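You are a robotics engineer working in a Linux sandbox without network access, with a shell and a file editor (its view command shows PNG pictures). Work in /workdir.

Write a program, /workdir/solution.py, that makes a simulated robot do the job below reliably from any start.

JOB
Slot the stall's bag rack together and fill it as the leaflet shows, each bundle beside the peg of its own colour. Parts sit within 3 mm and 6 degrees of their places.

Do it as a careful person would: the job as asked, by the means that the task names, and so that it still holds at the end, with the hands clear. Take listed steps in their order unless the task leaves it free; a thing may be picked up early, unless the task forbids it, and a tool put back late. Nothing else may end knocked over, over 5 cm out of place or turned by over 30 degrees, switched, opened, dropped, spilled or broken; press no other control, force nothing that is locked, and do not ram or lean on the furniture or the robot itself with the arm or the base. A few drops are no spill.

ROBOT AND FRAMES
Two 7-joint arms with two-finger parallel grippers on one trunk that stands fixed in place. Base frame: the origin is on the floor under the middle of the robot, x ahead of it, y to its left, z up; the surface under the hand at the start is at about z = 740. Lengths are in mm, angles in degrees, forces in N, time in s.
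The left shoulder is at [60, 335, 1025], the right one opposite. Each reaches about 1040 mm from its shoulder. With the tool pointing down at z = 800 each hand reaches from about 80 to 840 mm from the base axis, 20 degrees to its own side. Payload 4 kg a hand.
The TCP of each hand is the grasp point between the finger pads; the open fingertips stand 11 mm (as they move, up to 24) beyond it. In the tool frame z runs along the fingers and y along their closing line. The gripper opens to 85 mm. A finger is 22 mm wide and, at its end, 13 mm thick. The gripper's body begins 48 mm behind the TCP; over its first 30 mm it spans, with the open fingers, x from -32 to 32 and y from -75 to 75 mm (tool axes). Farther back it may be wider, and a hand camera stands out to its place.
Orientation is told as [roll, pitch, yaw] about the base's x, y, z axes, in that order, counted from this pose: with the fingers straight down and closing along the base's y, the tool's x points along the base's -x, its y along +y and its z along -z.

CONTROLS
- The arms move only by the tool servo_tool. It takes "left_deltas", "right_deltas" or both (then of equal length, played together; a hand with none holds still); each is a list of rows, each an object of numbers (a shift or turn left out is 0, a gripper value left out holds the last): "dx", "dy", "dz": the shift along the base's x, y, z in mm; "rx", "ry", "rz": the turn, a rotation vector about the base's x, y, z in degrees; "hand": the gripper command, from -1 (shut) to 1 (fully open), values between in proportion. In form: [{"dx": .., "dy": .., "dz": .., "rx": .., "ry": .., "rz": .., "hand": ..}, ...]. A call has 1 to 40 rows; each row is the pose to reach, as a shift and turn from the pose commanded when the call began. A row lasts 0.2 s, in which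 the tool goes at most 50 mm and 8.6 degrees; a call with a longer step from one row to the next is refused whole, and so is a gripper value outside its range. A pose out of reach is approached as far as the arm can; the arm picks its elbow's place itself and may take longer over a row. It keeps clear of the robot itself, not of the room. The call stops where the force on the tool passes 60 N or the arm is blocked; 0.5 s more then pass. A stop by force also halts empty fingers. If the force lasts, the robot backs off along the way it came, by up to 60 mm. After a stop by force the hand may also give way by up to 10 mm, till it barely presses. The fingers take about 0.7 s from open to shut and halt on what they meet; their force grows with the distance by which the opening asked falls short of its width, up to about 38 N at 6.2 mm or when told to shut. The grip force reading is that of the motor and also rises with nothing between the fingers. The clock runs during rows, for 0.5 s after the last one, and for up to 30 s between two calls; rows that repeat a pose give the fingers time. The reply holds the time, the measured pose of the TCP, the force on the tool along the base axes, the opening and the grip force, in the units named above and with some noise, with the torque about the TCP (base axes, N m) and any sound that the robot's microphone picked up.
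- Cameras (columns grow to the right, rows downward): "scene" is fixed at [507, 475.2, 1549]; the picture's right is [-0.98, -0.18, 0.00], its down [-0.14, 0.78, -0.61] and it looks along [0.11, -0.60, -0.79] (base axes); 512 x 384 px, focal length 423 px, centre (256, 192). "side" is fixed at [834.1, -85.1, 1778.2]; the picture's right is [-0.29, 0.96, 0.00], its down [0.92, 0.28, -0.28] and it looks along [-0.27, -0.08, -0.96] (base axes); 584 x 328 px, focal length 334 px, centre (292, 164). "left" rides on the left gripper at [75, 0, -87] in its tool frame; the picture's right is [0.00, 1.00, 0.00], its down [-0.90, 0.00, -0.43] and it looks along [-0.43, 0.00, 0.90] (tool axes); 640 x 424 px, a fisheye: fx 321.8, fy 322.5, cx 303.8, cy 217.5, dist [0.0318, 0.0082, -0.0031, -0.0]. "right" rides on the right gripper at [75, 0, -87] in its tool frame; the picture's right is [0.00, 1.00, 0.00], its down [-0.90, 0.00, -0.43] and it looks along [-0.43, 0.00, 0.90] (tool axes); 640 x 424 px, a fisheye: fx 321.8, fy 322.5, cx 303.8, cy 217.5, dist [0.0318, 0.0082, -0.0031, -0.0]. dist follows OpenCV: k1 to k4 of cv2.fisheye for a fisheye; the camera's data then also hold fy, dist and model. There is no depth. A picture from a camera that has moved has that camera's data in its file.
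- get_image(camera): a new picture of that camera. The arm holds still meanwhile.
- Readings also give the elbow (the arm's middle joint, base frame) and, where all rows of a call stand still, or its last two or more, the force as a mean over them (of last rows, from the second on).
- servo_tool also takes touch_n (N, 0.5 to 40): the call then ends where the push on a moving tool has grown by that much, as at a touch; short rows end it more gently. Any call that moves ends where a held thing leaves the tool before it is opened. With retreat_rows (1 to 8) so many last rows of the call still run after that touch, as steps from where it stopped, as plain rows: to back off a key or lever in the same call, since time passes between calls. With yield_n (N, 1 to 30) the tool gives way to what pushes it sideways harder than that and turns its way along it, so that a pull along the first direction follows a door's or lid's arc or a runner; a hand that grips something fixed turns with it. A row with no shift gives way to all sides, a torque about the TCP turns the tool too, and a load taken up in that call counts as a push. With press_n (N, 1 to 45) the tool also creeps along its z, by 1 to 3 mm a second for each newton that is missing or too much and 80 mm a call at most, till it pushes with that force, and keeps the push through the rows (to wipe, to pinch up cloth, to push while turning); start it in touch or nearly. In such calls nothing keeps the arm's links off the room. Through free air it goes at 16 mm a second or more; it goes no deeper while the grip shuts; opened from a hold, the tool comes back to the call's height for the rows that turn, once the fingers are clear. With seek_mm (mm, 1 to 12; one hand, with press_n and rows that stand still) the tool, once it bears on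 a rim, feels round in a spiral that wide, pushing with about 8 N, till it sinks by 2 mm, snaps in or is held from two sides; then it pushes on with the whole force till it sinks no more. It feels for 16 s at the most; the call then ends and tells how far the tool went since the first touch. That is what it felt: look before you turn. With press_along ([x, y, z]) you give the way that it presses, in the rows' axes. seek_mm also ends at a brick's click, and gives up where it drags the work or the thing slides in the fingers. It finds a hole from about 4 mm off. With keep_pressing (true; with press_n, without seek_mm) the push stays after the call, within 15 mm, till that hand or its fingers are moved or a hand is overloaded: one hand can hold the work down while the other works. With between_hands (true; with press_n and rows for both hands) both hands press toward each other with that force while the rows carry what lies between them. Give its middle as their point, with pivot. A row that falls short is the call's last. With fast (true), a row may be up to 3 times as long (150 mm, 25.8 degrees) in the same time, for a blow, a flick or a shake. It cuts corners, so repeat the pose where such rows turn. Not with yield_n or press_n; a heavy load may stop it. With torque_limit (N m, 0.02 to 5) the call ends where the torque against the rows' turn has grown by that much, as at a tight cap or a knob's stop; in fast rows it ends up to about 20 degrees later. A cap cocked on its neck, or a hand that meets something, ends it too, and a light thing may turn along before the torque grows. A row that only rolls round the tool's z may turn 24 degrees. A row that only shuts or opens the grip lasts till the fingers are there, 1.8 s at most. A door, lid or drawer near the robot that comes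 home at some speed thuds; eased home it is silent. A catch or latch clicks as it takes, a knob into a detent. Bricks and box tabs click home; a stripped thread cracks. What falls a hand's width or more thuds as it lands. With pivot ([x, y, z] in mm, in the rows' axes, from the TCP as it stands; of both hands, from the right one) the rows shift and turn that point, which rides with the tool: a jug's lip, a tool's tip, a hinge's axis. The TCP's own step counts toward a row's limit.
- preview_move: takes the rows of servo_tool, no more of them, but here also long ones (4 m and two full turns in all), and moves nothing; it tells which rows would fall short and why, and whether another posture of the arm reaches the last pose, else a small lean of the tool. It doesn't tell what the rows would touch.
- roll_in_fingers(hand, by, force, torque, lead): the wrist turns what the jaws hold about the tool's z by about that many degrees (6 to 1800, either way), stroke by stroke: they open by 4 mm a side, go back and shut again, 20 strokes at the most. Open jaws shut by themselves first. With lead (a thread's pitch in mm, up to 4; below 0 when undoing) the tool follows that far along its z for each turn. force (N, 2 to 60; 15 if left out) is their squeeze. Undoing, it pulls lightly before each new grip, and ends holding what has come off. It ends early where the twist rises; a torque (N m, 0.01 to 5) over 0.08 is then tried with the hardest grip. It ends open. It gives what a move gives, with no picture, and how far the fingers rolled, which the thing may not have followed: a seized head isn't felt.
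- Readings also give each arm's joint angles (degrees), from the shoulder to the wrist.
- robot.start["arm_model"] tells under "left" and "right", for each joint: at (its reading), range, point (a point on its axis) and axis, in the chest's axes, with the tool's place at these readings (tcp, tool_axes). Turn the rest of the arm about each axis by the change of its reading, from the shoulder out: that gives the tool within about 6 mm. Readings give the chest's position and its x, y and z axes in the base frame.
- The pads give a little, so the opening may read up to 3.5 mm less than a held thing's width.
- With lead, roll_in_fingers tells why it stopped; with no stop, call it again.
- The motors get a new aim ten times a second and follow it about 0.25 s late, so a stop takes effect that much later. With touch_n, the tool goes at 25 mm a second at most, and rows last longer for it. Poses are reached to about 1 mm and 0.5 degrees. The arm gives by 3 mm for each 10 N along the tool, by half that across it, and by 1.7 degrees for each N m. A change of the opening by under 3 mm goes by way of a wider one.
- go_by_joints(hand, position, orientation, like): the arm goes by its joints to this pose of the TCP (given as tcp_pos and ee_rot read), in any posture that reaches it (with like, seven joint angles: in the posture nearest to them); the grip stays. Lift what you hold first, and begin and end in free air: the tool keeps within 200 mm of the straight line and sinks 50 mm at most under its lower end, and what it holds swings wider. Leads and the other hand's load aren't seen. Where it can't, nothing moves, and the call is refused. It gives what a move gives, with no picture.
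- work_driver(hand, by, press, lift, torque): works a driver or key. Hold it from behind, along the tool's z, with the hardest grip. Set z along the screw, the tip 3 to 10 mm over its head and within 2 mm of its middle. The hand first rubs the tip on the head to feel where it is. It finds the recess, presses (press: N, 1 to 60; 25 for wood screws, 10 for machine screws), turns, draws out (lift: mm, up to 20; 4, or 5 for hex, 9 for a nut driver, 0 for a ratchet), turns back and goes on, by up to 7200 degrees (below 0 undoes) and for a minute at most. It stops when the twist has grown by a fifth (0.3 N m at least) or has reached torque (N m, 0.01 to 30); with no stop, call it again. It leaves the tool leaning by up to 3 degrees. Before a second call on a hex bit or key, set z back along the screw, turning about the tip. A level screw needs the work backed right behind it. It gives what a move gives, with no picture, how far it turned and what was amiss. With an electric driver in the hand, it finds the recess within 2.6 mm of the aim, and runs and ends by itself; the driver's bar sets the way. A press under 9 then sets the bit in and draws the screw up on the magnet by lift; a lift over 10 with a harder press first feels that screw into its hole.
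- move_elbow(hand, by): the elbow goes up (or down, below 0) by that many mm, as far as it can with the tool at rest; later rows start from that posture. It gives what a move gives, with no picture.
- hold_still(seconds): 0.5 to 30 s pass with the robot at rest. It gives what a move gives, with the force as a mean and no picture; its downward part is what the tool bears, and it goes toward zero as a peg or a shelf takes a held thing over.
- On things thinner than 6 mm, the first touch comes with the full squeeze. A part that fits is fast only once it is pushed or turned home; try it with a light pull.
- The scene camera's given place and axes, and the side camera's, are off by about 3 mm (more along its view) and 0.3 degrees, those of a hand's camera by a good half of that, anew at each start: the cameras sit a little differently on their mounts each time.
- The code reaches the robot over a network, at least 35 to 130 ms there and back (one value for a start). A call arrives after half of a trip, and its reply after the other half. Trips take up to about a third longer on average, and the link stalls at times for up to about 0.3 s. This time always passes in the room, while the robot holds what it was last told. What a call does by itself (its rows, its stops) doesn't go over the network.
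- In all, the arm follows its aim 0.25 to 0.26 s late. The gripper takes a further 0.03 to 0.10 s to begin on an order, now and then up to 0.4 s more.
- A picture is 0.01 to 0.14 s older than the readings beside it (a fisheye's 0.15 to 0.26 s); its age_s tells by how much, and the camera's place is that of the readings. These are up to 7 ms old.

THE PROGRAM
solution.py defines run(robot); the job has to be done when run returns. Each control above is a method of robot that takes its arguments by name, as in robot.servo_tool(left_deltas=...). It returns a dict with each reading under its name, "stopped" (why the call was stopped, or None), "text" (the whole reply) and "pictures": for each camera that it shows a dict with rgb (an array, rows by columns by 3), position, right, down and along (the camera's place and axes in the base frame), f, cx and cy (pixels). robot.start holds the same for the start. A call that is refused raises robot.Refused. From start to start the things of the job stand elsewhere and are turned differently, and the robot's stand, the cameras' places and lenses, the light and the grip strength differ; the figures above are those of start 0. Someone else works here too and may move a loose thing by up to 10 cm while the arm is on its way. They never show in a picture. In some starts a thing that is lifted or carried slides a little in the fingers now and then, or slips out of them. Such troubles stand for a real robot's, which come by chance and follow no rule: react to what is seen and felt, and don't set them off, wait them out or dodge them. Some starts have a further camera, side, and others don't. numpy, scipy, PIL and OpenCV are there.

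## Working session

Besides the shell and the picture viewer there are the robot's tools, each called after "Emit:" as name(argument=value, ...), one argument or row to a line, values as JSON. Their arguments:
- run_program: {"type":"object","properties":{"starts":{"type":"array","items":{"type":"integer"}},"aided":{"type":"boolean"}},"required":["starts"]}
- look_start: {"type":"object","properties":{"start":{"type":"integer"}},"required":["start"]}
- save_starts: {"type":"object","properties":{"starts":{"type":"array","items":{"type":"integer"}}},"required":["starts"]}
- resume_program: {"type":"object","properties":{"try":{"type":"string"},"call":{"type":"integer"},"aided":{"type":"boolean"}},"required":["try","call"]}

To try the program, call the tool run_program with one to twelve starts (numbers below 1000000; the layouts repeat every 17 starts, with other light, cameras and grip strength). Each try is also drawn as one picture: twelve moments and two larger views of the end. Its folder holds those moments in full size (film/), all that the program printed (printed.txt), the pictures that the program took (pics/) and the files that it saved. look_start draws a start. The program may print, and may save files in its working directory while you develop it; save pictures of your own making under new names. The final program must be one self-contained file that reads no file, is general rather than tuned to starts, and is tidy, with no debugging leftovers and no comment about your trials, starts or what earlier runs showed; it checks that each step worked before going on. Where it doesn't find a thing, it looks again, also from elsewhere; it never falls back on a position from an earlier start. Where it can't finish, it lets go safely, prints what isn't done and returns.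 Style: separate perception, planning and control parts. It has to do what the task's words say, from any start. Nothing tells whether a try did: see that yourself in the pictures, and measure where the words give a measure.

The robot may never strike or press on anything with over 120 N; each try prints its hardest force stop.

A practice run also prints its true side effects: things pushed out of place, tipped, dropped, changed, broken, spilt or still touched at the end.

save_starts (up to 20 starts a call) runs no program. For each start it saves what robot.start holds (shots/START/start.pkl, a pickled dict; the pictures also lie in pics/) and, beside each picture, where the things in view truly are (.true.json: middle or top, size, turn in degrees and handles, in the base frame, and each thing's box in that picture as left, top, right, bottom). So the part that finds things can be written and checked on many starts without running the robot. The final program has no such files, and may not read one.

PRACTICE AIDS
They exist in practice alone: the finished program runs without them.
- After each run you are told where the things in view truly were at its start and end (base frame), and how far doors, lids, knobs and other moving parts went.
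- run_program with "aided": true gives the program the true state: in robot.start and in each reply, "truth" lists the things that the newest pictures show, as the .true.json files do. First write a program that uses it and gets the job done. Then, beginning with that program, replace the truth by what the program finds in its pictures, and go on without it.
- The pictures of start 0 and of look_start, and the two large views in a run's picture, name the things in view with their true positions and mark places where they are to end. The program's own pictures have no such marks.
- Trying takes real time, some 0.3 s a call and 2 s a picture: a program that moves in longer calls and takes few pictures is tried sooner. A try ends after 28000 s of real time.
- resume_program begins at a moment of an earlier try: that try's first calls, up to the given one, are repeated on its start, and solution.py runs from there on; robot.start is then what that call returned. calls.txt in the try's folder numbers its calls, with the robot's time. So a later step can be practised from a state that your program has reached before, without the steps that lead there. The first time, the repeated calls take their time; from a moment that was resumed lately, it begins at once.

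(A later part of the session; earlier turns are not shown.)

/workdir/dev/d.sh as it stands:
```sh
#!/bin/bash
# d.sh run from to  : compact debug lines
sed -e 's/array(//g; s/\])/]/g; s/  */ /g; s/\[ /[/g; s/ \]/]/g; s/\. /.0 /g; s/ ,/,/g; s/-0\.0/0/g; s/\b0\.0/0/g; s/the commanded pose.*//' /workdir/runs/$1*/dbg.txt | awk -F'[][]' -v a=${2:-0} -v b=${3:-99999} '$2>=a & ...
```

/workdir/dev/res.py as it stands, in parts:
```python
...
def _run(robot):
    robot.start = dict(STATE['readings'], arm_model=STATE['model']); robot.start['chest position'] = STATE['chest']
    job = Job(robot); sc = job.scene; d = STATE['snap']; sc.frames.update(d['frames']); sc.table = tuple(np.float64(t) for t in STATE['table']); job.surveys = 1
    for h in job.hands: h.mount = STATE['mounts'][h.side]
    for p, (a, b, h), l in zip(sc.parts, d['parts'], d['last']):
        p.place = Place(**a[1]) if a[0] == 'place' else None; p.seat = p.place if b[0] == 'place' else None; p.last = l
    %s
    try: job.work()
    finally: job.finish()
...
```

View /workdir/v/a.png

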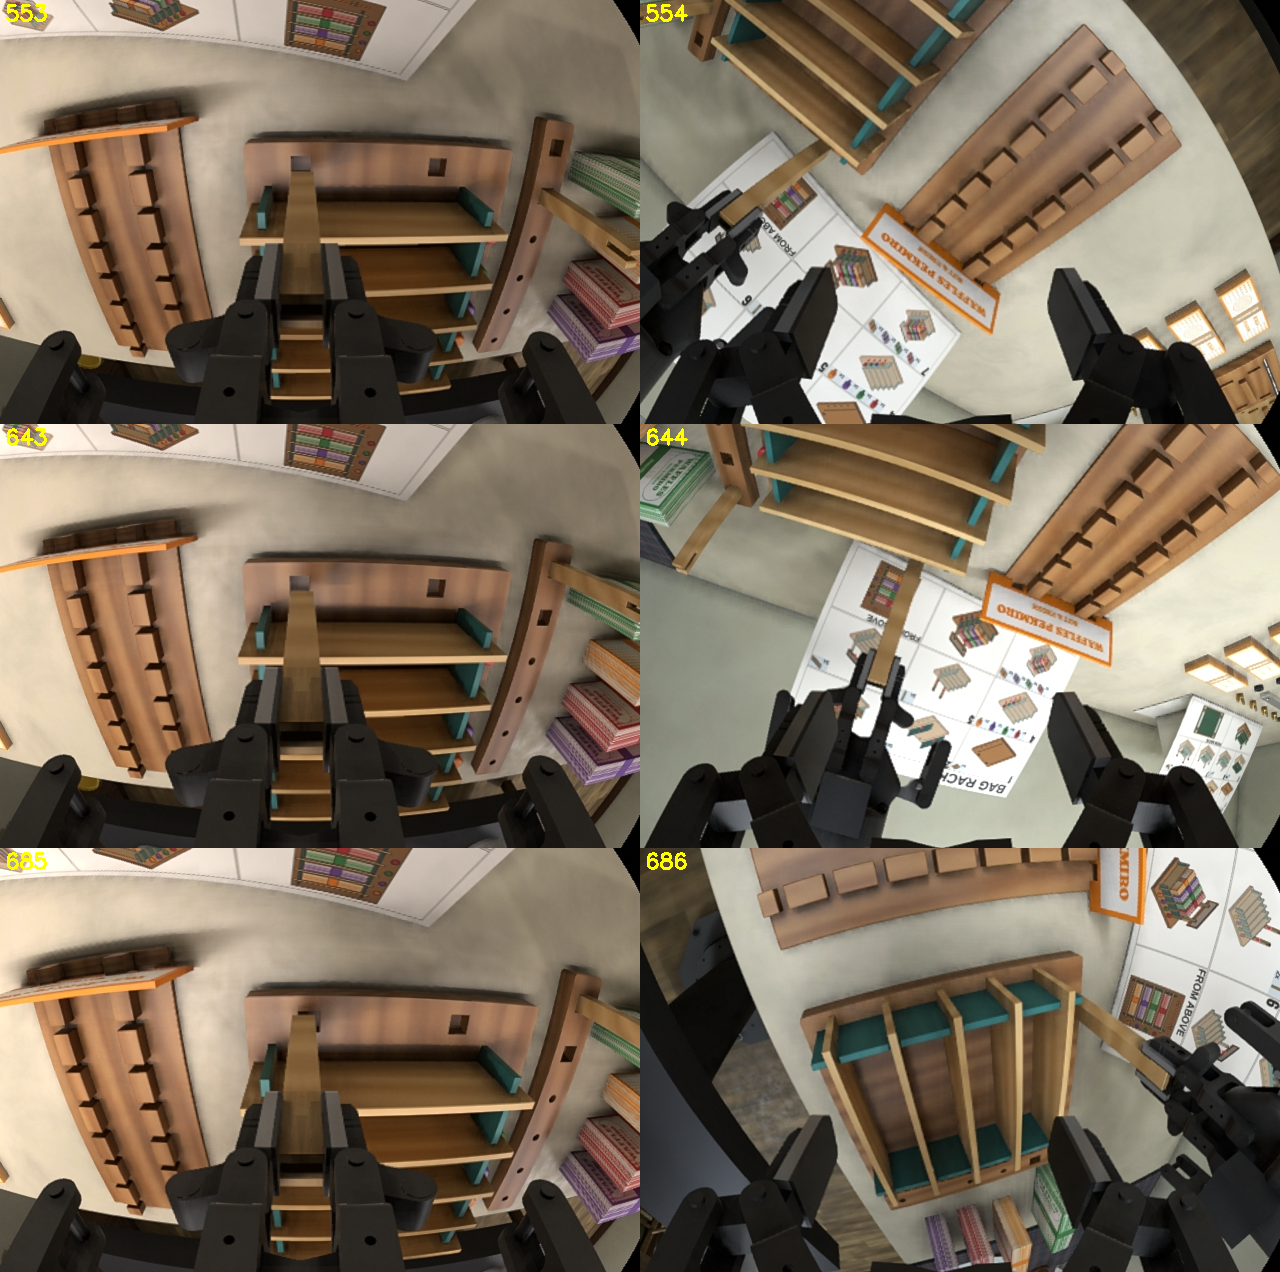

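```bash
cd /workdir/dev; W=175 ./d.sh 024_start140 | grep 'MOVE\|Setback\|LOST\|FOUND\|OFF\|missing' | sed 's/np.float64//' | tail -42; W=175 ./d.sh 024_start152 | awk '/MOVE purple bundle/{f=1} f' | grep -v 'register\|servo' | head -40
```

```text
[302] MOVE orange bundle left ('rack', [0, -50.0, 52.0], (0, (0))) pad [2.0 0 27.] [0.1 0 -1.] 0 t 667.7
[321] MOVE orange bundle left pick None pad [0 0 32.] [0 0 -1.] 0 t 695.5
[332] MOVE orange bundle left ('rack', [0, -50.0, 52.0], (0, (0))) pad [-1.0 -1.0 28.] [0.1 0 -1.] 0 t 716.9
[356] MOVE orange bundle left pick None pad [0 0 32.] [0 0 -1.] 0 t 760.9
[367] MOVE orange bundle left ('rack', [0, -50.0, 52.0], (0, (0))) pad [3.0 0 26.] [0.1 0 -1.] 0 t 782.3
[397] MOVE orange bundle left pick None pad [0 0 32.] [0 0 -1.] 0 t 849.4
[408] MOVE orange bundle left ('rack', [0, -50.0, 52.0], (0, (0))) pad [1.0 0 26.] [0 0 -1.] 0 t 870.3
[423] MOVE orange bundle left pick None pad [0 0 32.] [0 0 -1.] 0 t 892.3
[434] MOVE orange bundle left ('rack', [0, -50.0, 52.0], (0, (0))) pad [3.0 0 26.] [0 0 -1.] 0 t 913.7
[452] MOVE orange bundle left pick None pad [0 0 32.] [0 0 -1.] 0 t 939.8
[463] MOVE orange bundle left ('rack', [0, -50.0, 52.0], (0, (0))) pad [1.0 0 26.] [0.1 0 -1.] 0 t 961.2
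[497] Setback: the orange bundle does not go in
[500] MOVE orange bundle left ('rack', [0, -50.0, 52.0], (0, (0))) pad [1.0 0 26.] [0.1 0 -1.] 0 t 1034.1
[542] missing [] ['table', 'rack', 'leaflet', 'bar', 'stand']
[542] MOVE orange bundle left pick ('table', [530.0, 470.0, 792.0], (0, (0))) pad [40.0 0 32.] [0 0 -1.] 3 t 1103.5
[565] MOVE purple peg right pick None pad [2.0 0 -24.] [-1.0 0 -0.] 11 t 1181.9
[577] MOVE purple peg left pick offer ('bar', [-130.0, 0, 10.0], (0, (0))) pad [0 0 5.] [0.2 0 -1.] 43 t 1231.6
[608] MOVE green peg left pick None pad [-2.0 0 1.] [1.0 0 -0.] 57 t 1292.2
[621] MOVE green peg right pick offer None pad [0 0 -27.] [0 0 1.] 68 t 1336.4
[636] MOVE green peg left pick offer ('bar', [26.0, 0, 10.0], (0, (0))) pad [0 0 5.] [-0.3 0 -1.] 32 t 1367.8
[667] MOVE side left pick ('rack', [88.0, 0, 20.0], (0, (0))) pad [-24.0 0 23.] [0 0 -1.] 7 t 1427.4
[690] MOVE side left pick ('rack', [-88.0, 0, 20.0], (0, (0))) pad [-24.0 0 26.] [0 0 -1.] 7 t 1472.0
[714] MOVE wall left pick ('rack', [0, 96.0, 32.0], (0, (0))) pad [-22.0 0 21.] [0 0 -1.] 7 t 1520.1
[738] MOVE wall left pick ('rack', [0, 48.0, 32.0], (0, (0))) pad [-22.0 0 24.] [0 0 -1.] 7 t 1567.2
[764] MOVE wall left pick ('rack', [0, 0, 32.0], (0, (0))) pad [-22.0 0 24.] [0 0 -1.] 7 t 1619.9
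[790] MOVE wall left pick ('rack', [0, -48.0, 32.0], (0, (0))) pad [-22.0 0 24.] [0 0 -1.] 7 t 1674.9
[816] MOVE wall left pick ('rack', [0, -96.0, 32.0], (0, (0))) pad [-22.0 0 6.] [0 0 -1.] 5 t 1729.3
[845] MOVE orange peg right pick ('rack', [122.0, -72.0, 10.0], (0, (0))) pad [0 0 5.] [0.2 0 -1.] 4 t 1786.1
[872] MOVE green peg right pick ('rack', [122.0, 24.0, 10.0], (0, (0))) pad [0 0 5.] [-0.2 0 -1.] 4 t 1835.8
[898] MOVE purple peg right pick ('rack', [122.0, -24.0, 10.0], (0, (0))) pad [0 0 5.] [0.2 0 -1.] 4 t 1880.6
[924] MOVE red peg right pick ('rack', [122.0, 72.0, 10.0], (0, (0))) pad [4.0 0 4.] [0 0 -1.] 7 t 1923.4
[951] MOVE post right pick ('rack', [-60.0, 132.0, 56.0], (0, (0))) pad [0 -1.0 42.] [0 -0.3 -0.9] 4 t 1971.5
[976] MOVE post right pick ('rack', [60.0, 132.0, 56.0], (0, (0))) pad [0 0 42.] [0 -0.2 -1.] 1 t 2022.0
[999] MOVE sign left pick ('rack', [0, 132.0, 123.0], (0, (0))) pad [-20.0 0 9.] [0.2 0 -1.] 5 t 2060.4
[1026] MOVE red bundle right pick ('rack', [0, 72.0, 52.0], (30.0, (0))) pad [1.0 0 36.] [-0.2 0 -1.] 23 t 2117.1
[1055] MOVE green bundle right pick None pad [0 -1.0 32.] [0 -0.4 -0.9] 14 t 2175.1
[1058] Setback: the green bundle is not where it was
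[1081] missing [] ['table', 'rack', 'leaflet', 'bar', 'stand']
[1081] MOVE green bundle right pick None pad [-34.0 -1.0 32.] [0 -0.4 -0.9] 14 t 2226.3
[1095] MOVE green bundle right ('rack', [0, 24.0, 52.0], (0, (04))) pad [-33.0 0 36.] [0 0 -1.] 7 t 2274.6
[1122] MOVE purple bundle right pick ('rack', [0, -24.0, 52.0], (0, (04))) pad [0 0 36.] [0 0 -1.] 7 t 2323.0
[1149] MOVE orange bundle left pick ('rack', [0, -72.0, 52.0], (0, (04))) pad [40.0 0 36.] [0 0 -1.] 10 t 2379.6
[638] MOVE purple bundle right pick ('rack', [0, -24.0, 52.0], (0, np.float64(04))) pad [0 0 36.] [0 0 -1.] 8 t 1398.5
[641] band 1.0
[641] confirm purple bundle (0.89, 61, [0.9, -1.3, -0.1, 0, 0, -0.7])
[644] width 34.1
[651] in hand purple bundle 174 (0.77, [-0.2, 1.0, 0.]) (0.78, [-0.3, 1.0, 0.]) 
[651] change [1.4 -1.3 0.8 0 0 0.1]
[654] in hand purple bundle 145 (0.86, [0, 0.1, -0.]) (0.84, [0, 0.2, -0.1]) 
[654] change [-0.8 0.4 0 0 0 -0.]
[657] in hand purple bundle 98 (0.66, [0.1, 0, -0.]) (0.66, [0.7, 0.4, -0.9]) 
[657] change [-1.1 1.1 -0.7 0 0 -0.1]
[660] in hand purple bundle 98 (0.66, [0., -0., -0.]) (0.65, [0.6, 0.3, -0.8]) 
[660] change [0.7 -0.9 0.2 0 0 -0.1]
[663] in hand purple bundle 98 (0.63, [0, 0.1, -0.]) (0.65, [0.4, 0.3, -0.5]) 
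[663] change [0.1 0.2 0.4 0 0 -0.]
[665] short 2.6 [0.1 -0.2 2.6]
[666] sought 0.3 [0.2 3.8 0.3]
[666] short 0.3 [0.2 3.8 0.3]
[668] in hand purple bundle 94 (0.81, [0.2, 0.6, -0.]) (0.81, [0.5, 0.9, -0.5]) 
[668] home True [-2.9 -0.1 0.1 -0.4 -0.3 -0.4]
[672] verify purple bundle 0.8 142 [-2.7 -1.7 0.5 0 0 -0.4]
[672] OFF purple bundle [-2.7 -1.7 0.5 0 0 -0.4]
[672] Setback: the purple bundle does not sit right
[672] MOVE purple bundle left ('rack', [0, -24.0, 52.0], None) pad [-94.0 0 46.] [0 0 -1.] 0 t 1482.4
[681] verify purple bundle 0.88 103 [-2.0 -2.7 0 0 0 -0.6]
[681] OFF purple bundle [-2.0 -2.7 0 0 0 -0.6]
[681] MOVE purple bundle left ('rack', [0, -24.0, 52.0], None) pad [-94.0 0 46.] [0 0 -1.] 0 t 1505.8
[689] verify purple bundle 0.85 104 [-0.8 -2.7 0 0 0.1 -0.5]
[689] MOVE orange bundle right pick ('rack', [0, -72.0, 52.0], (0, np.float64(04))) pad [0 0 36.] [0 0 -1.] 7 t 1521.6
[691] band 1.0
[691] confirm orange bundle (0.71, 63, [-0.2, 0.9, 0.1, 0, 0, -0.3])
[694] width 34.0
[701] in hand orange bundle 174 (0.72, [-1.4, -0.3, 0.]) (0.71, [-1.5, -0.3, 0.1]) 
[701] change [-0.6 -2.9 1.0 -0.2 -0.1 0.1]
[704] in hand orange bundle 153 (0.75, [0.7, 0.4, 0.1]) (0.78, [1.0, 0.3, 0.6]) 
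[704] change [1.2 1.6 0.2 0 -0.1 -0.2]
[707] in hand orange bundle 138 (0.75, [-0.2, 0.2, 0.1]) (0.69, [-0.4, 0.4, 0.4]) 
[707] change [-1.0 1.5 0.1 0 -0.1 0.1]
[710] in hand orange bundle 100 (0.76, [0.8, 0.5, 0.1]) (0.73, [1.0, 0.7, -0.1]) 
[710] change [0.5 -0.6 0.5 -0.1 -0.1 -0.1]
[712] short 2.0 [-0.2 -0.8 2.]
```

```bash
cd /workdir; cat src/55_plan.py
```

```text
def route(arm, start, goal, body, obstacles, other_arm, spin):
    """A way up, across and down that keeps the body (boxes in the tool frame) clear, as three legs."""
    ends = np.array([start, goal])
    clear_ends, apart = body.gaps(ends, obstacles), min(40.0, arm.gaps(ends[:1], body, other_arm)[0] - 5)
    reach, strain = length(body.corners()[:, :2]).max(), min(0.0, arm.margin(start, strict=False) - 1)
    best, best_slack = None, -4.0
    for height in np.arange(min(start[2, 3], goal[2, 3]), 1140, 15.0):
        a, b = (shift(z=max(height - end[2, 3], 0)) @ end for end in ends)
        across = arm.between(a, b, np.linspace(0, 1, 41), spin)
        legs = [arm.pulled_in(leg) for leg in (line(start, a, 8), across, line(b, goal, 8))]
        path = np.concatenate(legs)
        needed = np.full(len(path), 24.0)
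        for end, clear in zip(ends, clear_ends):
            strayed = length(place_of(path - end)[:, :2]) + reach * length(path[:, :3, 0] - end[:3, 0])
            needed = np.minimum(needed, clear - 1 + 0.4 * strayed)
        slack = (body.gaps(path, obstacles) - needed).min()
        if (slack > best_slack and arm.margin(path[8:-8], strict=False).min() > strain
                and arm.gaps(path, body, other_arm).min() > apart):
            best, best_slack = legs, slack
            if slack >= 0:
                break
    return best


def eyes_round(target, away, slopes):
    """Points on rings above a target, at some angles from the vertical."""
    return np.array([apply(level(*target, azimuth) @ turn(Y, slope), away * Z)
                     for slope in slopes for azimuth in range(0, 360, 20)])


def poses_seeing(eye, target):
    """Tool poses that put the hand's camera at an eye point, with the target in view and clear of the fingers."""
    toward = swing(-Z, target - eye)
    turns = (Rotation.from_rotvec(np.repeat([[0.0], [0.35], [0.7], [1.0]], 18, 0) * toward, degrees=True)
             * Rotation.from_rotvec(np.tile(np.arange(0, 360, 20), 4)[:, None] * Z, degrees=True))
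    poses = np.tile(np.eye(4), (len(turns), 1, 1))
    poses[:, :3, :3] = turns.as_matrix() @ DOWN[:3, :3]
    poses[:, :3, 3] = eye - poses[:, :3, :3] @ place_of(CAMERA_MOUNT)
    return poses[in_view(poses, target)]


def in_view(tools, target):
    cameras = tools @ CAMERA_MOUNT
    right, down, along = np.einsum('ni,nij->jn', target - place_of(cameras), cameras[:, :3, :3])
    return (abs(right) < 0.5 * along) & (down > -0.42 * along) & (down < 0.03 * along)


def insight(shape, pose, eye, blockers, freedoms):
    """How firmly the edges that an eye sees pin down some of a thing's six freedoms (an information matrix)."""
    lines = shape.edges(apply(inv(pose), eye))
    lines = lines[~blockers.hide(eye, apply(pose, lines[:, :3]))]
    sight = lines[:, :3] - apply(inv(pose), eye)
    normals = np.cross(unit(sight), lines[:, 3:]) * (300 / length(sight))[:, None]
    rows = np.c_[normals, np.cross(lines[:, :3], normals) / shape.size.max() * 2][:, freedoms]
    return rows.T @ rows


# ======================================================================================================
# Planning: grasps and moves
# ======================================================================================================

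def pinch(x, z, tilt=0.0, yaw=0.0, skew=0.0):
    """The tool's axes at a point of a part; with no turns it comes from above and closes along the part's y."""
    return shift(x, 0, z) @ turn(Z, yaw) @ turn(X, skew) @ turn(Y, tilt) @ DOWN


def usual(grasp):
    """Whether a grasp is from above, square and near the middle, as it takes to press a part home."""
    x, _, z = apply(grasp, PAD_DEPTH * Z)
    return grasp[2, 2] < -0.55 and abs(grasp[2, 1]) < 0.07 and abs(x) < 50 and z > 0


class Grasps:
    """Ways to hold a kind of part at one width, as tool poses in its frame, and the turns that leave it the same.

    Each choice is a pinch, how far the fingertips go beyond it, and a cost.
    """

    def __init__(self, width, openings, play, choices, turns=(0, 180), rescue=False):
        self.width, self.openings, self.play, self.rescue = width, openings, play, rescue
        self.poses = np.array([pose @ shift(z=bite - finger_reach(width)) for pose, bite, _ in choices])
        self.costs = np.array([cost for _, _, cost in choices], float)
        self.symmetries = np.array([turn(Z, degrees) for degrees in turns])

    def only(self, pose, width):
        """The one grasp by which a part is held."""
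        held = copy.copy(self)
        held.poses, held.costs, held.width = pose[None], np.zeros(1), width
        return held


def plate_grasps(shape, offsets):
    """Grasps on the top edge, best near the first offset, where the camera also sees the plate's end."""
    thickness, top = shape.size[1], shape.size[2] / 2
    return Grasps(thickness, (22.0, 30.0), 10.0,
                  [(pinch(x, top - depth, tilt), 12, 0.04 * abs(x - offsets[0]) + abs(tilt - 2) / 12 + (24 - depth) / 3)
                   for x in offsets for depth in (24, 14, 12, 9, 6) for tilt in (0, -10, 10, -20, 20, -30, 30, -40, 40, 50)])


GRASPS = {
    SIDE: plate_grasps(SIDE, (-24, 0, 24)),
    WALL: plate_grasps(WALL, (-22, 0, 22)),
    SIGN: plate_grasps(SIGN, (-20, 0, 20, 40)),
    POST: Grasps(16.0, (28.0, 36.0), 10.0,
                 [(pinch(0, z, tilt, yaw), 12, 0.07 * abs(tilt) + (z - 44) / 3)
                  for z in (44, 54) for yaw in (0, 90) for tilt in range(-40, 51, 10)]),
    BUNDLE: Grasps(34.0, (41.0, 46.0, 54.0, 68.0), 5.0,
                   [(pinch(x, 57.5 - depth, tilt), 6, 0.06 * abs(x) + 0.08 * abs(tilt) + (28 - depth) ** 2 / 18)
                    for x in (0, -20, 20, -40, 40) for tilt in (0, -12, 12, -24, 24, 36) for depth in (16, 20, 24, 28)]),
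    PEG: Grasps(19.0, (26.0, 32.0), 7.0,
                [(pinch(side * x, z, side * tilt), bite, cost) for side in (1, -1) for x, z, tilt, bite, cost in (
                    (0, 4, 0, 10, 0), (0, 4, 6, 10, 0), (0, 4, 10, 9, 0.2), (0, 3, 15, 8, 0.5), (4.5, 4, 0, 10, 0.7),
                    (4.5, 4, 5, 10, 0.7), (5.5, 5, -2.5, 9, 1.5), (0, 1, 30, 4, 2), (0, -0.4, 45, 1, 3),
                    (0, 2.4, 60, 3.5, 3), (0, 3, 75, 5.5, 2), (0, 0, 90, 8, 1), (0, 5, 90, 8, 2), (0, -5, 90, 8, 2),
                    (0, -3, 105, 5.5, 2), (0, -2.4, 120, 3.5, 3), (0, 0.4, 135, 1, 3))], range(0, 360, 15))}


def all_round(width, openings, choices):
    """Grasps on a box, repeated on its opposite sides."""
    flips = [np.eye(4), *(turn(axis, 180) for axis in (X, Y, Z))]
    choices = [(flip @ pose, bite, cost) for flip in flips for pose, bite, cost in choices]
    return Grasps(width, openings, 10.0, choices, (0,), rescue=True)


def edge_grasps(shape, openings, depths, skews=(0,)):
    """Grasps across a flat thing's thickness, anywhere round its edge."""
    end, _, top = shape.size / 2
    spots = [(x, top, 0) for x in np.linspace(14 - end, end - 14, 9)] + [(end, z, 90) for z in (14 - top, 0, top - 14)]
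    return all_round(shape.size[1], openings, [
        (shift(x, 0, z) @ turn(Y, side) @ pinch(0, 10 - depth, tilt, skew=skew), 10,
         0.03 * abs(x) + 0.05 * abs(tilt) + 0.3 * abs(skew) + 0.4 * (depths[0] - depth))
        for x, z, side in spots for depth in depths for tilt in (0, -25, 25, -50, 50) for skew in skews
        if not skew or (abs(x) < 40 and abs(tilt) < 30)])


def face_grasps(shape):
    """Grasps across a plate's height, for one that lies on its face; the shallow ones keep the fingers off the table."""
    _, thickness, height = shape.size
    return all_round(height, (height + 9, 84.0), [
        (turn(X, 90) @ pinch(x, thickness / 2, tilt, skew=skew),
         thickness + beyond - 11 * np.sin(np.radians(abs(tilt))) + height / 2 * np.sin(np.radians(abs(skew))),
         4 + 0.03 * abs(x) + 0.25 * abs(tilt) + 0.4 * abs(skew) - 0.5 * beyond)
        for x in (-88, -76, -38, -20, 20, 38, 76, 88) for beyond in (-1, 7)
        for tilt, skew in ((0, 0), (-12, 0), (12, 0), (-24, 0), (24, 0), (0, -12), (0, 12))])


def post_grasps():
    """Grasps anywhere along a post; the shallow ones keep the fingers off the table that it lies on."""
    tilts = (0, 25, 45, 68, 90)
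    bites = [(tilt, 0, 12) for tilt in tilts] + [(90, roll, 3) for roll in (-25, -12, 12, 25)]
    bites += [(tilt, 0, (7 - 11 * np.cos(np.radians(tilt))) / np.sin(np.radians(tilt))) for tilt in tilts[2:]]
    return all_round(16.0, (26.0, 36.0), [
        (pinch(0, z, side * tilt, yaw + roll), bite, 0.02 * abs(z - 30) + 0.3 * (12 - bite) + 0.2 * abs(roll))
        for tilt, roll, bite in bites for side in (1, -1) for z in (66, 58, 44, 30, 10) for yaw in (0, 90)])


def peg_grasps(width, openings, choices):
    """Grasps on a peg from any side, each given by its height along the peg, its tilt, its bite and its cost."""
    return Grasps(width, openings, 7.0, [(pinch(0, z, side * tilt), bite, cost) for z, tilt, bite, cost in choices
                                         for side in (1, -1)], range(0, 360, 15), rescue=True)


def by_stem(part, grasp):
    return part.shape is PEG and apply(grasp, PAD_DEPTH * Z)[2] < -PEG.HALF


def snatches(peg, rack):
    """Grasps from above on a peg at a pose, with the fingers turned any way; as they shut they turn it to suit them."""
    axis, choices = peg[:3, 2], {}
    stances = [(0, 0, aside) for aside in np.arange(-9, 10, 1.5)] + [
        (*lean, aside) for lean in ((-15, 0), (15, 0), (-30, 0), (30, 0), (0, -15), (0, 15)) for aside in (0, -5, 5)]
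    for yaw, (tilt, skew, aside), bite in itertools.product(yaw_of(rack) + np.arange(0, 360, 15), stances, (7, 2)):
        tool = shift(*place_of(peg)) @ turn(Z, yaw) @ pinch(aside, 0, tilt, skew=skew)
        along = tool[:3, 1] @ axis
        across = np.sqrt(max(1 - along ** 2, 0))
        ends = np.outer((1, -1), (PEG.HALF * abs(along) + PEG.RADIUS * across, PEG.STEM_RADIUS * across)) + (0, PEG.TIP * along)
        cost = np.ptp(ends) / 5 + (abs(tilt) + 2 * abs(skew)) / 15 + abs(aside) / 3 + (7 - bite) / 2
        choices.setdefault(4 * round(np.ptp(ends) / 4) + 8.0, []).append(
            (inv(peg) @ tool @ shift(y=(ends.max() + ends.min()) / 2), bite, cost))
    return [Grasps(0.0, (opening,), 10.0, some, (0,), rescue=True) for opening, some in choices.items()]


def nudges(shape, pose, way, others, drag):
    """Clear poses of the shut fingers just behind a part that is to go some way, or just above it to drag it."""
    body, hand = shape.boxes.at(pose), gripper_boxes(0, APPROACH)
    tips, toward = gripper_boxes(0).near(20 * Z, 5), -Z if drag else way
    leans = np.array([turn(lean) @ turn(Z, yaw) @ DOWN @ shift(z=-finger_reach(0)) for yaw in range(0, 360, 90)
                      for lean in (0 * X, -15 * X, 15 * X, -30 * X, 30 * X, -20 * Y, 15 * Y)])
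    offsets = ((0, 6), (0, -6, 6), (2, 5)) if drag else ((-20, -14, -4), (0, -7, 7, -14, 14), (-8, -4, -1, 2, 5))
    spots = []
    for aim in apply(pose, np.outer((0, -0.38, 0.38), shape.size * (shape.size == shape.size.max()))):
        if shape is not PEG and length(np.cross(aim - place_of(pose), toward)) > 45 or not spots:
            touch = aim - 300 * toward * (1 - body.entries(aim - 300 * toward, aim[None])[0])
            spots += [level(*touch, np.degrees(np.arctan2(way[1], way[0]))) @ shift(*by) for by in itertools.product(*offsets)]
    starts = (np.array(spots)[:, None] @ leans).reshape(-1, 4, 4)
    starts = starts[tips.gaps(shift(*(7 if drag else RUN_UP) * toward) @ starts, body, 0.0) < -min(shape.size.min() / 2, 3.5)]
    for boxes in (tips, hand):
        starts = starts[boxes.gaps(starts, body + others, 2.0) > 1]
    return starts[::len(starts) // 120 + 1]


# Grasps for parts that have fallen, or that the usual ones do not reach.
RESCUES = {shape: [edge_grasps(shape, (16.0, 24.0), (22, 13)), face_grasps(shape)] for shape in (SIDE, WALL, SIGN)}
RESCUES |= {BUNDLE: [edge_grasps(BUNDLE, (41.0, 46.0, 54.0, 68.0), (28, 18), (0, -12, 12, -21, 21))],
            POST: [post_grasps()]}
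STEM_GRASPS = peg_grasps(8.0, (18.0, 26.0), ((-24, 90, 8, 0), (-27, 75, 7, 3), (-25, 105, 7, 1), (-25, 120, 6, 1),
                                             (-23, 150, 5, 1), (-22, 180, 8, 0), (-22, 180, 5, 2)))
RESCUES[PEG] = [STEM_GRASPS, peg_grasps(19.0, (26.0, 32.0), ((5, 90, 8, 0), (1, 90, 8, 1), (10, 90, 8, 2), (4, 75, 5.5, 1),
                                                            (3, 60, 3.5, 2), (3, 105, 5.5, 2), (4, 30, 5, 2), (4, 0, 9, 0)))]

# Poses in mid-air, above the rack, among which one is sought where both hands can hold a part.
MEETINGS = (np.array([level(x, 0, TABLE + z, yaw) @ turn(X, lean) for x in (440, 520, 600) for z in (260, 320)
                      for yaw in (0, -25, 25, -50, 50) for lean in (0, -25, 25)])[:, None]
            @ np.array([turn(Y, roll) for roll in range(0, 360, 15)])).reshape(-1, 4, 4)
APPROACH, MEETING_APPROACH, RUN_UP = 70.0, 130.0, 14.0


def clearance_cost(gaps):
    return np.where(gaps > 0, 10 / np.maximum(gaps, 1.5) - 1 + 12 * np.maximum(1.5 - gaps, 0), np.inf)


@dataclass
class Option:
    """One end of a move: the part's pose as gripped (in the frame of its place), the opening and any drop."""
    local: np.ndarray
    opening: float
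    drop: float


@dataclass
class Move:
    """A part's way to its next place; with no pick it is held already, with no target it is only taken up."""
    part: Part
    arm: Arm
    grasp: np.ndarray
    width: float
    cost: float
    pick: Option = None
    target: Place = None
    put: Option = None
    offer: np.ndarray = None          # the other hand's pose, if the part is taken from it
    slide: np.ndarray = None          # the fingers' way, if the part is not gripped but slid along
    drag: bool = False                # they then press on its top, and do not push from behind


def cheapest(moves):
    return min((move for move in moves if np.isfinite(move.cost)), key=lambda move: move.cost, default=None)


def cost_of(chain):
    return sum(move.cost + 12 for move in chain) if chain else np.inf


class Planner:
    """Chooses hands, grasps and stops on the way for the scene as it is known."""
    MOST_TRIES = 12

    def __init__(self, scene, arms):
        self.scene, self.arms = scene, arms
        self.failures = {(part, arm): [] for part in scene.parts for arm in arms}
        self.blocked = []             # tool poses on the way to which the hand has met something

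    def failed(self, move):
        self.failures[move.part, move.arm].append(move)

    def tries(self, part):
        return sum(len(self.failures[part, arm]) for arm in self.arms)

    def wear(self, part, arm, poses):
        """A cost for grasps near those that have failed, so that the next try is made another way."""
        changes = [poses - move.grasp for move in self.failures[part, arm]]
        return sum(4 * np.exp(-(length(place_of(change)) / 25) ** 2 - (length(change[:, :3, 2]) / 0.4) ** 2)
                   for change in changes)

    def variants(self, part, place, picking):
< truncated lines 278-460 >
...  if by_stem(part, grasp):
            ways = [by_hand]
        elif part.shape is PEG:
            ways = [to_seat, to_stop][::-1 if regrip else 1] + [(self.lend, seats + stops)]
        elif regrip or not usual(grasp):
            ways = [to_stop, by_hand, to_seat] if regrip or part.shape is BUNDLE else [by_hand, to_stop, to_seat]
        else:
            ways = [to_seat, to_stop, by_hand] if part.shape is BUNDLE else [to_seat, (self.hand_over, seats), to_stop, by_hand]
        return next((move for way, choices in ways for places in choices if (move := way(part, arm, held, places))), None)

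    def set_down(self, part, arm, held, places):
        """The best move of a held part to one of some places, but for those where that has failed twice."""
        failed = [move.target for move in self.failures[part, arm] if move.target and not move.pick]
        found = [(*self.options(part, place, arm, False, grasps=held), place) for place in places
                 if sum(distance(place.local, target.local) < 1 for target in failed) < 2]
        return cheapest(Move(part, arm, held.poses[0], held.width, costs[0], None, place, puts[0])
                        for costs, puts, place in found)

    def leaves_room(self, part, tool, width):
        """Whether the hand that holds a part stays clear of all else at a pose."""
        return gripper_boxes(width).gaps(tool[None], self.scene.obstacles([part]))[0] > -0.5

    def other(self, arm):
        return self.arms[arm is self.arms[0]]

    def takings(self, part, giver, held, grasps, extra):
        """The other arm's best ways to take a held part over in mid-air, as moves and the numbers of their grasps."""
        taker, opening = self.other(giver), grasps.openings[-1]
        giving = (gripper_boxes(held.width) + gripper_boxes(held.width + held.play, APPROACH)).at(held.poses[0])
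        costs = np.tile(extra + grasps.costs + self.wear(part, taker, grasps.poses), len(grasps.symmetries))
        tools, live = (grasps.symmetries[:, None] @ grasps.poses).reshape(-1, 4, 4), np.isfinite(costs)
        gaps = np.minimum(gripper_boxes(opening, MEETING_APPROACH).gaps(tools[live], giving, 30.0),
                          gripper_boxes(opening).gaps(tools[live] @ shift(z=-MEETING_APPROACH), giving, 80.0) - 40)
        costs[live] += clearance_cost((gaps - 5) / 2.5) + 3 * abs(tools[live, :3, 1] @ held.poses[0, :3, 1])
        for index in np.argsort(costs)[:8]:
            if np.isfinite(costs[index]) and (pose := self.meeting(giver, held.poses[0], taker, tools[index])) is not None:
                turned, g = divmod(index, len(grasps.poses))
                yield Move(part, taker, grasps.poses[g], grasps.width, costs[index] + 22,
                           Option(pose @ grasps.symmetries[turned], opening, 0.0), offer=pose @ held.poses[0]), g

    @lru_cache(64)
    def puts(self, part, place, arm):
        return self.options(part, place, arm, False)

    def hand_over(self, part, giver, held, places):
        """The other arm's move that takes a held part over and brings it to one of some places."""
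        found = [self.puts(part, place, self.other(giver)) for place in places]
        put_costs = np.array([costs for costs, _ in found])
        for move, g in self.takings(part, giver, held, GRASPS[part.shape], put_costs.min(0)) if places else ():
            best = put_costs[:, g].argmin()
            move.target, move.put = places[best], found[best][1][g]
            return move
        return None

    def lend(self, peg, giver, held, places):
        """The other arm's move that holds a peg by its stem, so that the giver can take it anew to one of some places."""
        for move, _ in self.takings(peg, giver, held, STEM_GRASPS, 0):
            back = self.hand_over(peg, move.arm, STEM_GRASPS.only(move.grasp, move.width), places)
            move.cost += back.cost if back else np.inf
            return cheapest([move])
        return None

    def meeting(self, giver, giving, taker, taking):
        """A pose for a part in mid-air at which both arms reach their grasps on it; None if there is none."""
        across = apply(giving, -giver.hand * Z) - apply(taking, -taker.hand * Z)
        poses = MEETINGS @ turn(swing(giver.sign * across, Y)) @ shift(*-place_of(giving + taking) / 2)
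        merits = np.min([arm.margin(poses @ grasp @ shift(z=-back)) for arm, grasp in ((giver, giving), (taker, taking))
                         for back in (0, MEETING_APPROACH)], 0)
        merits = np.where(merits > 12, np.minimum(merits, 70), -np.inf)
        merits -= 40 * np.maximum((poses @ giving)[:, 2, 2], (poses @ taking)[:, 2, 2])
        body = gripper_boxes(85, APPROACH).at(giving) + gripper_boxes(85, MEETING_APPROACH).at(taking)
        best = np.argsort(-merits)[:200]
        best = best[np.isfinite(merits[best]) & (body.gaps(poses[best], self.scene.obstacles(), 60.0) > 45)]
        return poses[best[0]] if len(best) and length(across) > 230 else None

    def free_places(self, part, yaws):
        """For each arm and yaw, the two nearest places where a part can stand on the table and is in nothing's way."""
        scene = self.scene
        points, room = scene.table
        here = place_of(scene.pose(part.place) if part.place else scene.frames['rack'])
        busy = [PEG.boxes.at(scene.pose(peg.place)) for peg in scene.all(PEG) if peg.place]
        busy += [scene.FIXTURES[name].boxes.at(scene.frames[name]) for name in ('rack', 'stand') if name in scene.frames]
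        obstacles = scene.boxes([part]) + sum(busy, Boxes()).grown(65)
        spots = points[(room > 30) & (points[:, :2] % 10 == 0).all(1)]
        spots = spots[np.argsort(length(spots - here))]
        found = []
        for yaw, arm in itertools.product(yaws, self.arms):
            poses = np.tile(level(0, 0, part.shape.size[2] / 2, yaw), (len(spots), 1, 1))
            poses[:, :3, 3] += spots
            above = np.tile(turn(Z, 180) @ DOWN, (len(spots), 1, 1))
            above[:, :3, 3] = spots + 140 * Z
            poses = poses[arm.margin(above) > 0]
            poses = poses[scene.room_at(apply(poses, part.shape.boxes.corners())).min(1) > 12]
            poses = poses[part.shape.boxes.gaps(poses, obstacles, 80.0) > (50 if part.shape is POST else 28)]
            for _ in range(2):
                found += [Place('table', pose) for pose in poses[:1]]
                poses = poses[(length(place_of(poses)[:, None] - place_of(poses[:1])) > 70).all(1)]
        return found

    def last_resort(self, arm, part, grip, width):
        """A tool pose that lays a held part on the roomiest bit of table within reach; a peg is laid on its side."""
        def strain(poses):
            return np.maximum(20 - np.minimum(arm.margin(poses), arm.margin(shift(z=100) @ poses)), 0)

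        def over(spots, axes):
            poses = np.tile(axes, (len(spots), 1, 1))
            poses[:, :3, 3] = spots - [*apply(axes, place_of(grip))[:2], apply(axes, body.corners())[:, 2].min()]
            return poses

        (points, room), stances = self.scene.table, [turn(Z, 180) @ DOWN]
        things, body = self.scene.boxes(), part.shape.boxes.at(grip) + gripper_boxes(width)
        merits = np.minimum(np.minimum(room, things.distances(points).min(1)), 170) - 10 * strain(over(points, stances[0]))
        best = np.argsort(-merits)[:900:3]
        if part.shape is PEG and abs(grip[2, 2]) > 0.7:
            stances = [turn(Z, yaw) @ DOWN @ turn(Y, lean) for yaw in range(90, 271, 30) for lean in (50, -50)]
        poses = np.concatenate([over(points[best], axes) for axes in stances])
        merits = np.tile(merits[best], len(stances)) - 10 * strain(poses) + 5 * np.minimum(body.gaps(poses, things, 25.0), 25)
        return poses[merits.argmax()]

    def stops_for(self, part):
        """Where a part can be set down to be gripped anew, as lists in the order in which it would pass them."""
        scene = self.scene
        if part.shape is PEG:
            return [scene.vacant([Place('bar', shift(x, 0, PEG.HALF), SOCKET_DEPTH) for x in BAR_HOLES])]
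        if part.shape is BUNDLE:
            bare = not any(other.seat or scene.on_rack(other) for other in scene.parts if other is not part)
            on_base = [Place('rack', level(0, y, BUNDLE.size[2] / 2)) for y in (-50, 0)]
            return [on_base if bare else [], self.free_places(part, (0, 90))]
        if part.shape is POST:
            sockets = [Place('bar', post_in_bar(np.eye(4), x), SOCKET_DEPTH) for x in BAR_POSTS]
            return [scene.vacant(sockets, part) or self.free_places(part, (0,))]
        height, depth = STAND_FLOOR + part.shape.size[2] / 2, STAND.size[2] - STAND_FLOOR
        slots = STAND_SLOTS if part.shape is SIGN else STAND_SLOTS[1:-1]      # one of the end slots is narrower
        return [scene.vacant([Place('stand', shift(0, y, height), depth) for y in slots], part)]

    def chain(self, part, stops):
        """The moves that bring a part to one of the last stops, led by any that clear bundles or posts out of its way."""
        def near(shape, places):
            spots = np.reshape([place_of(self.scene.pose(place)) for place in places], (-1, 3))
            return [other for other in self.scene.all(shape) if other is not part and other.place and not other.seat
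                    and shape.boxes.at(self.scene.pose(other.place)).distances(spots).min(initial=np.inf) < 110]

        best = self.moves(part, stops)
        if cost_of(best) < 32 * len(best or ()):
            return best
        loose = near(BUNDLE, [part.place]) + near(POST, [part.place, *stops[-1][:1]])
        aside = {other: self.moves(other, self.stops_for(other)) for other in loose}
        for count in (1, 2, 3):
            for blockers in itertools.combinations([other for other in loose if aside[other]], count):
                clearing = [move for other in blockers for move in aside[other]]
                if cost_of(clearing) + 12 < cost_of(best) and (rest := self.moves(part, stops, blockers)):
                    best = min(best, clearing + rest, key=cost_of)
        return best

    def seats(self, part):
        """A part's open seats that nothing lies on; the farthest is to be filled first, so as not to hide the others."""
        scene = self.scene
        strays = scene.boxes([part, *scene.FIXTURES, *(other for other in scene.parts if other.seat)])
        seats = [seat for seat in scene.open_seats(part)
                 if part.shape.boxes.gaps(shift(z=seat.depth / 2)[None] @ scene.pose(seat), strays)[0] > -2]
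        return sorted(seats, key=lambda seat: -round(scene.pose(seat)[0, 3] / 30))

    def to_seat(self, part):
        seats = self.seats(part)
        return self.chain(part, [*self.stops_for(part), seats[:1]]) if seats else None

    def to_stop(self, part):
        return self.chain(part, self.stops_for(part))

    def next_move(self):
        """What to do next, by the leaflet's order; None if there is no way on.

        Fallen things are first taken up and stray ones taken off the rack, and lying pegs are stood in the bar while
        the bare base still leaves room to turn them.
        """
        scene = self.scene
        loose = [part for part in scene.parts if part.place and not part.seat and self.tries(part) < self.MOST_TRIES]
        todo = [part for part in loose if part in scene.due()]
        on_rack = [part for part in loose if scene.on_rack(part)]
        strays = [part for part in loose if part.place.awry or (part in on_rack and part not in todo)]
        lying = [part for part in loose if part.shape is PEG and scene.pose(part.place)[2, 2] < 0.9
                 and self.tries(part) < 3 and not any(other.seat for other in scene.parts)]
        ready = [part for part in todo if part not in strays]
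        for plan, parts in [(self.to_stop, strays), (self.to_stop, lying), (self.centre, ready),
                            (self.to_seat, [part for part in ready if part in on_rack]), (self.shove, on_rack),
                            *((self.to_seat, [part]) for part in ready if part.shape is BUNDLE),
                            (self.to_seat, ready), (self.shove, todo), (self.shove, strays)]:
            if chain := min(map(plan, parts), key=cost_of, default=None):
                return chain[0]
        return None

    def lookouts(self, hands, eyes, spot):
        """Poses that see a spot from one of some eye points, best first, for hands given with their arms and poses."""
        obstacles = self.scene.obstacles() + Boxes.spanning((0, 1500, -1500, 1500, TABLE, TABLE + 150))
        target, found = np.r_[spot[:2], TABLE + 50], []
        for (hand, arm, present), eye in itertools.product(hands, eyes):
            poses = poses_seeing(eye, target)
            poses = poses[arm.margin(poses) > 15]
            poses = poses[gripper_boxes(85).gaps(poses, obstacles, 40.0) > 30]
            if len(poses):
                effort = (length(place_of(poses - present)) / 1500 + length((poses - present)[:, :3, 0]) / 8
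                          + np.maximum(60 - arm.margin(poses), 0) / 200 - arm.sign * spot[1] / 500
                          + length(eye - eyes.mean(0)) / 300)
                found.append((effort.min(), hand, poses[effort.argmin()]))
        return [(hand, pose) for _, hand, pose in sorted(found, key=lambda entry: entry[0])]

    def watchposts(self, arm, present, part, pose, tool, working):
        """Poses from which an idle hand's camera adds most to the working hand's own view of a part, best first."""
        blockers = self.scene.boxes([part]) + working
        target = place_of(pose) - 0.3 * part.shape.size[2] * Z
        freedoms = sliding_freedoms(inv(tool) @ pose)
        own = insight(part.shape, pose, place_of(tool @ CAMERA_MOUNT), blockers, freedoms) + 0.05 * np.eye(freedoms.sum())
        obstacles = self.scene.obstacles() + Boxes.spanning((0, 1500, -1500, 1500, TABLE, TABLE + 110))
        swept = sum((working.at(shift(z=z)) for z in (-110, -55, 15)), Boxes())
        body, found = gripper_boxes(85), []
        choices = [poses_seeing(eye, target) for eye in eyes_round(target, 320, (30, 45, 58))]
        for poses in [present[None][in_view(present[None], target)], *choices]:
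            poses = poses[arm.margin(poses) > 20]
            poses = poses[body.gaps(poses, obstacles, 40.0) > 30]
            poses = poses[arm.gaps(poses, body, swept) > 50]
            if len(poses):
                seen = insight(part.shape, pose, place_of(poses[0] @ CAMERA_MOUNT), blockers, freedoms)
                effort = (length(place_of(poses - present)) / 1500 + length((poses - present)[:, :3, 0]) / 8
                          + np.maximum(60 - arm.margin(poses), 0) / 200)
                merit = np.log(np.linalg.eigvalsh(own + seen)[0]) - effort.min() + 0.3 * (effort.min() < 0.02)
                found.append((merit, poses[effort.argmin()]))
        return [pose for _, pose in sorted(found, key=lambda entry: -entry[0])]
```

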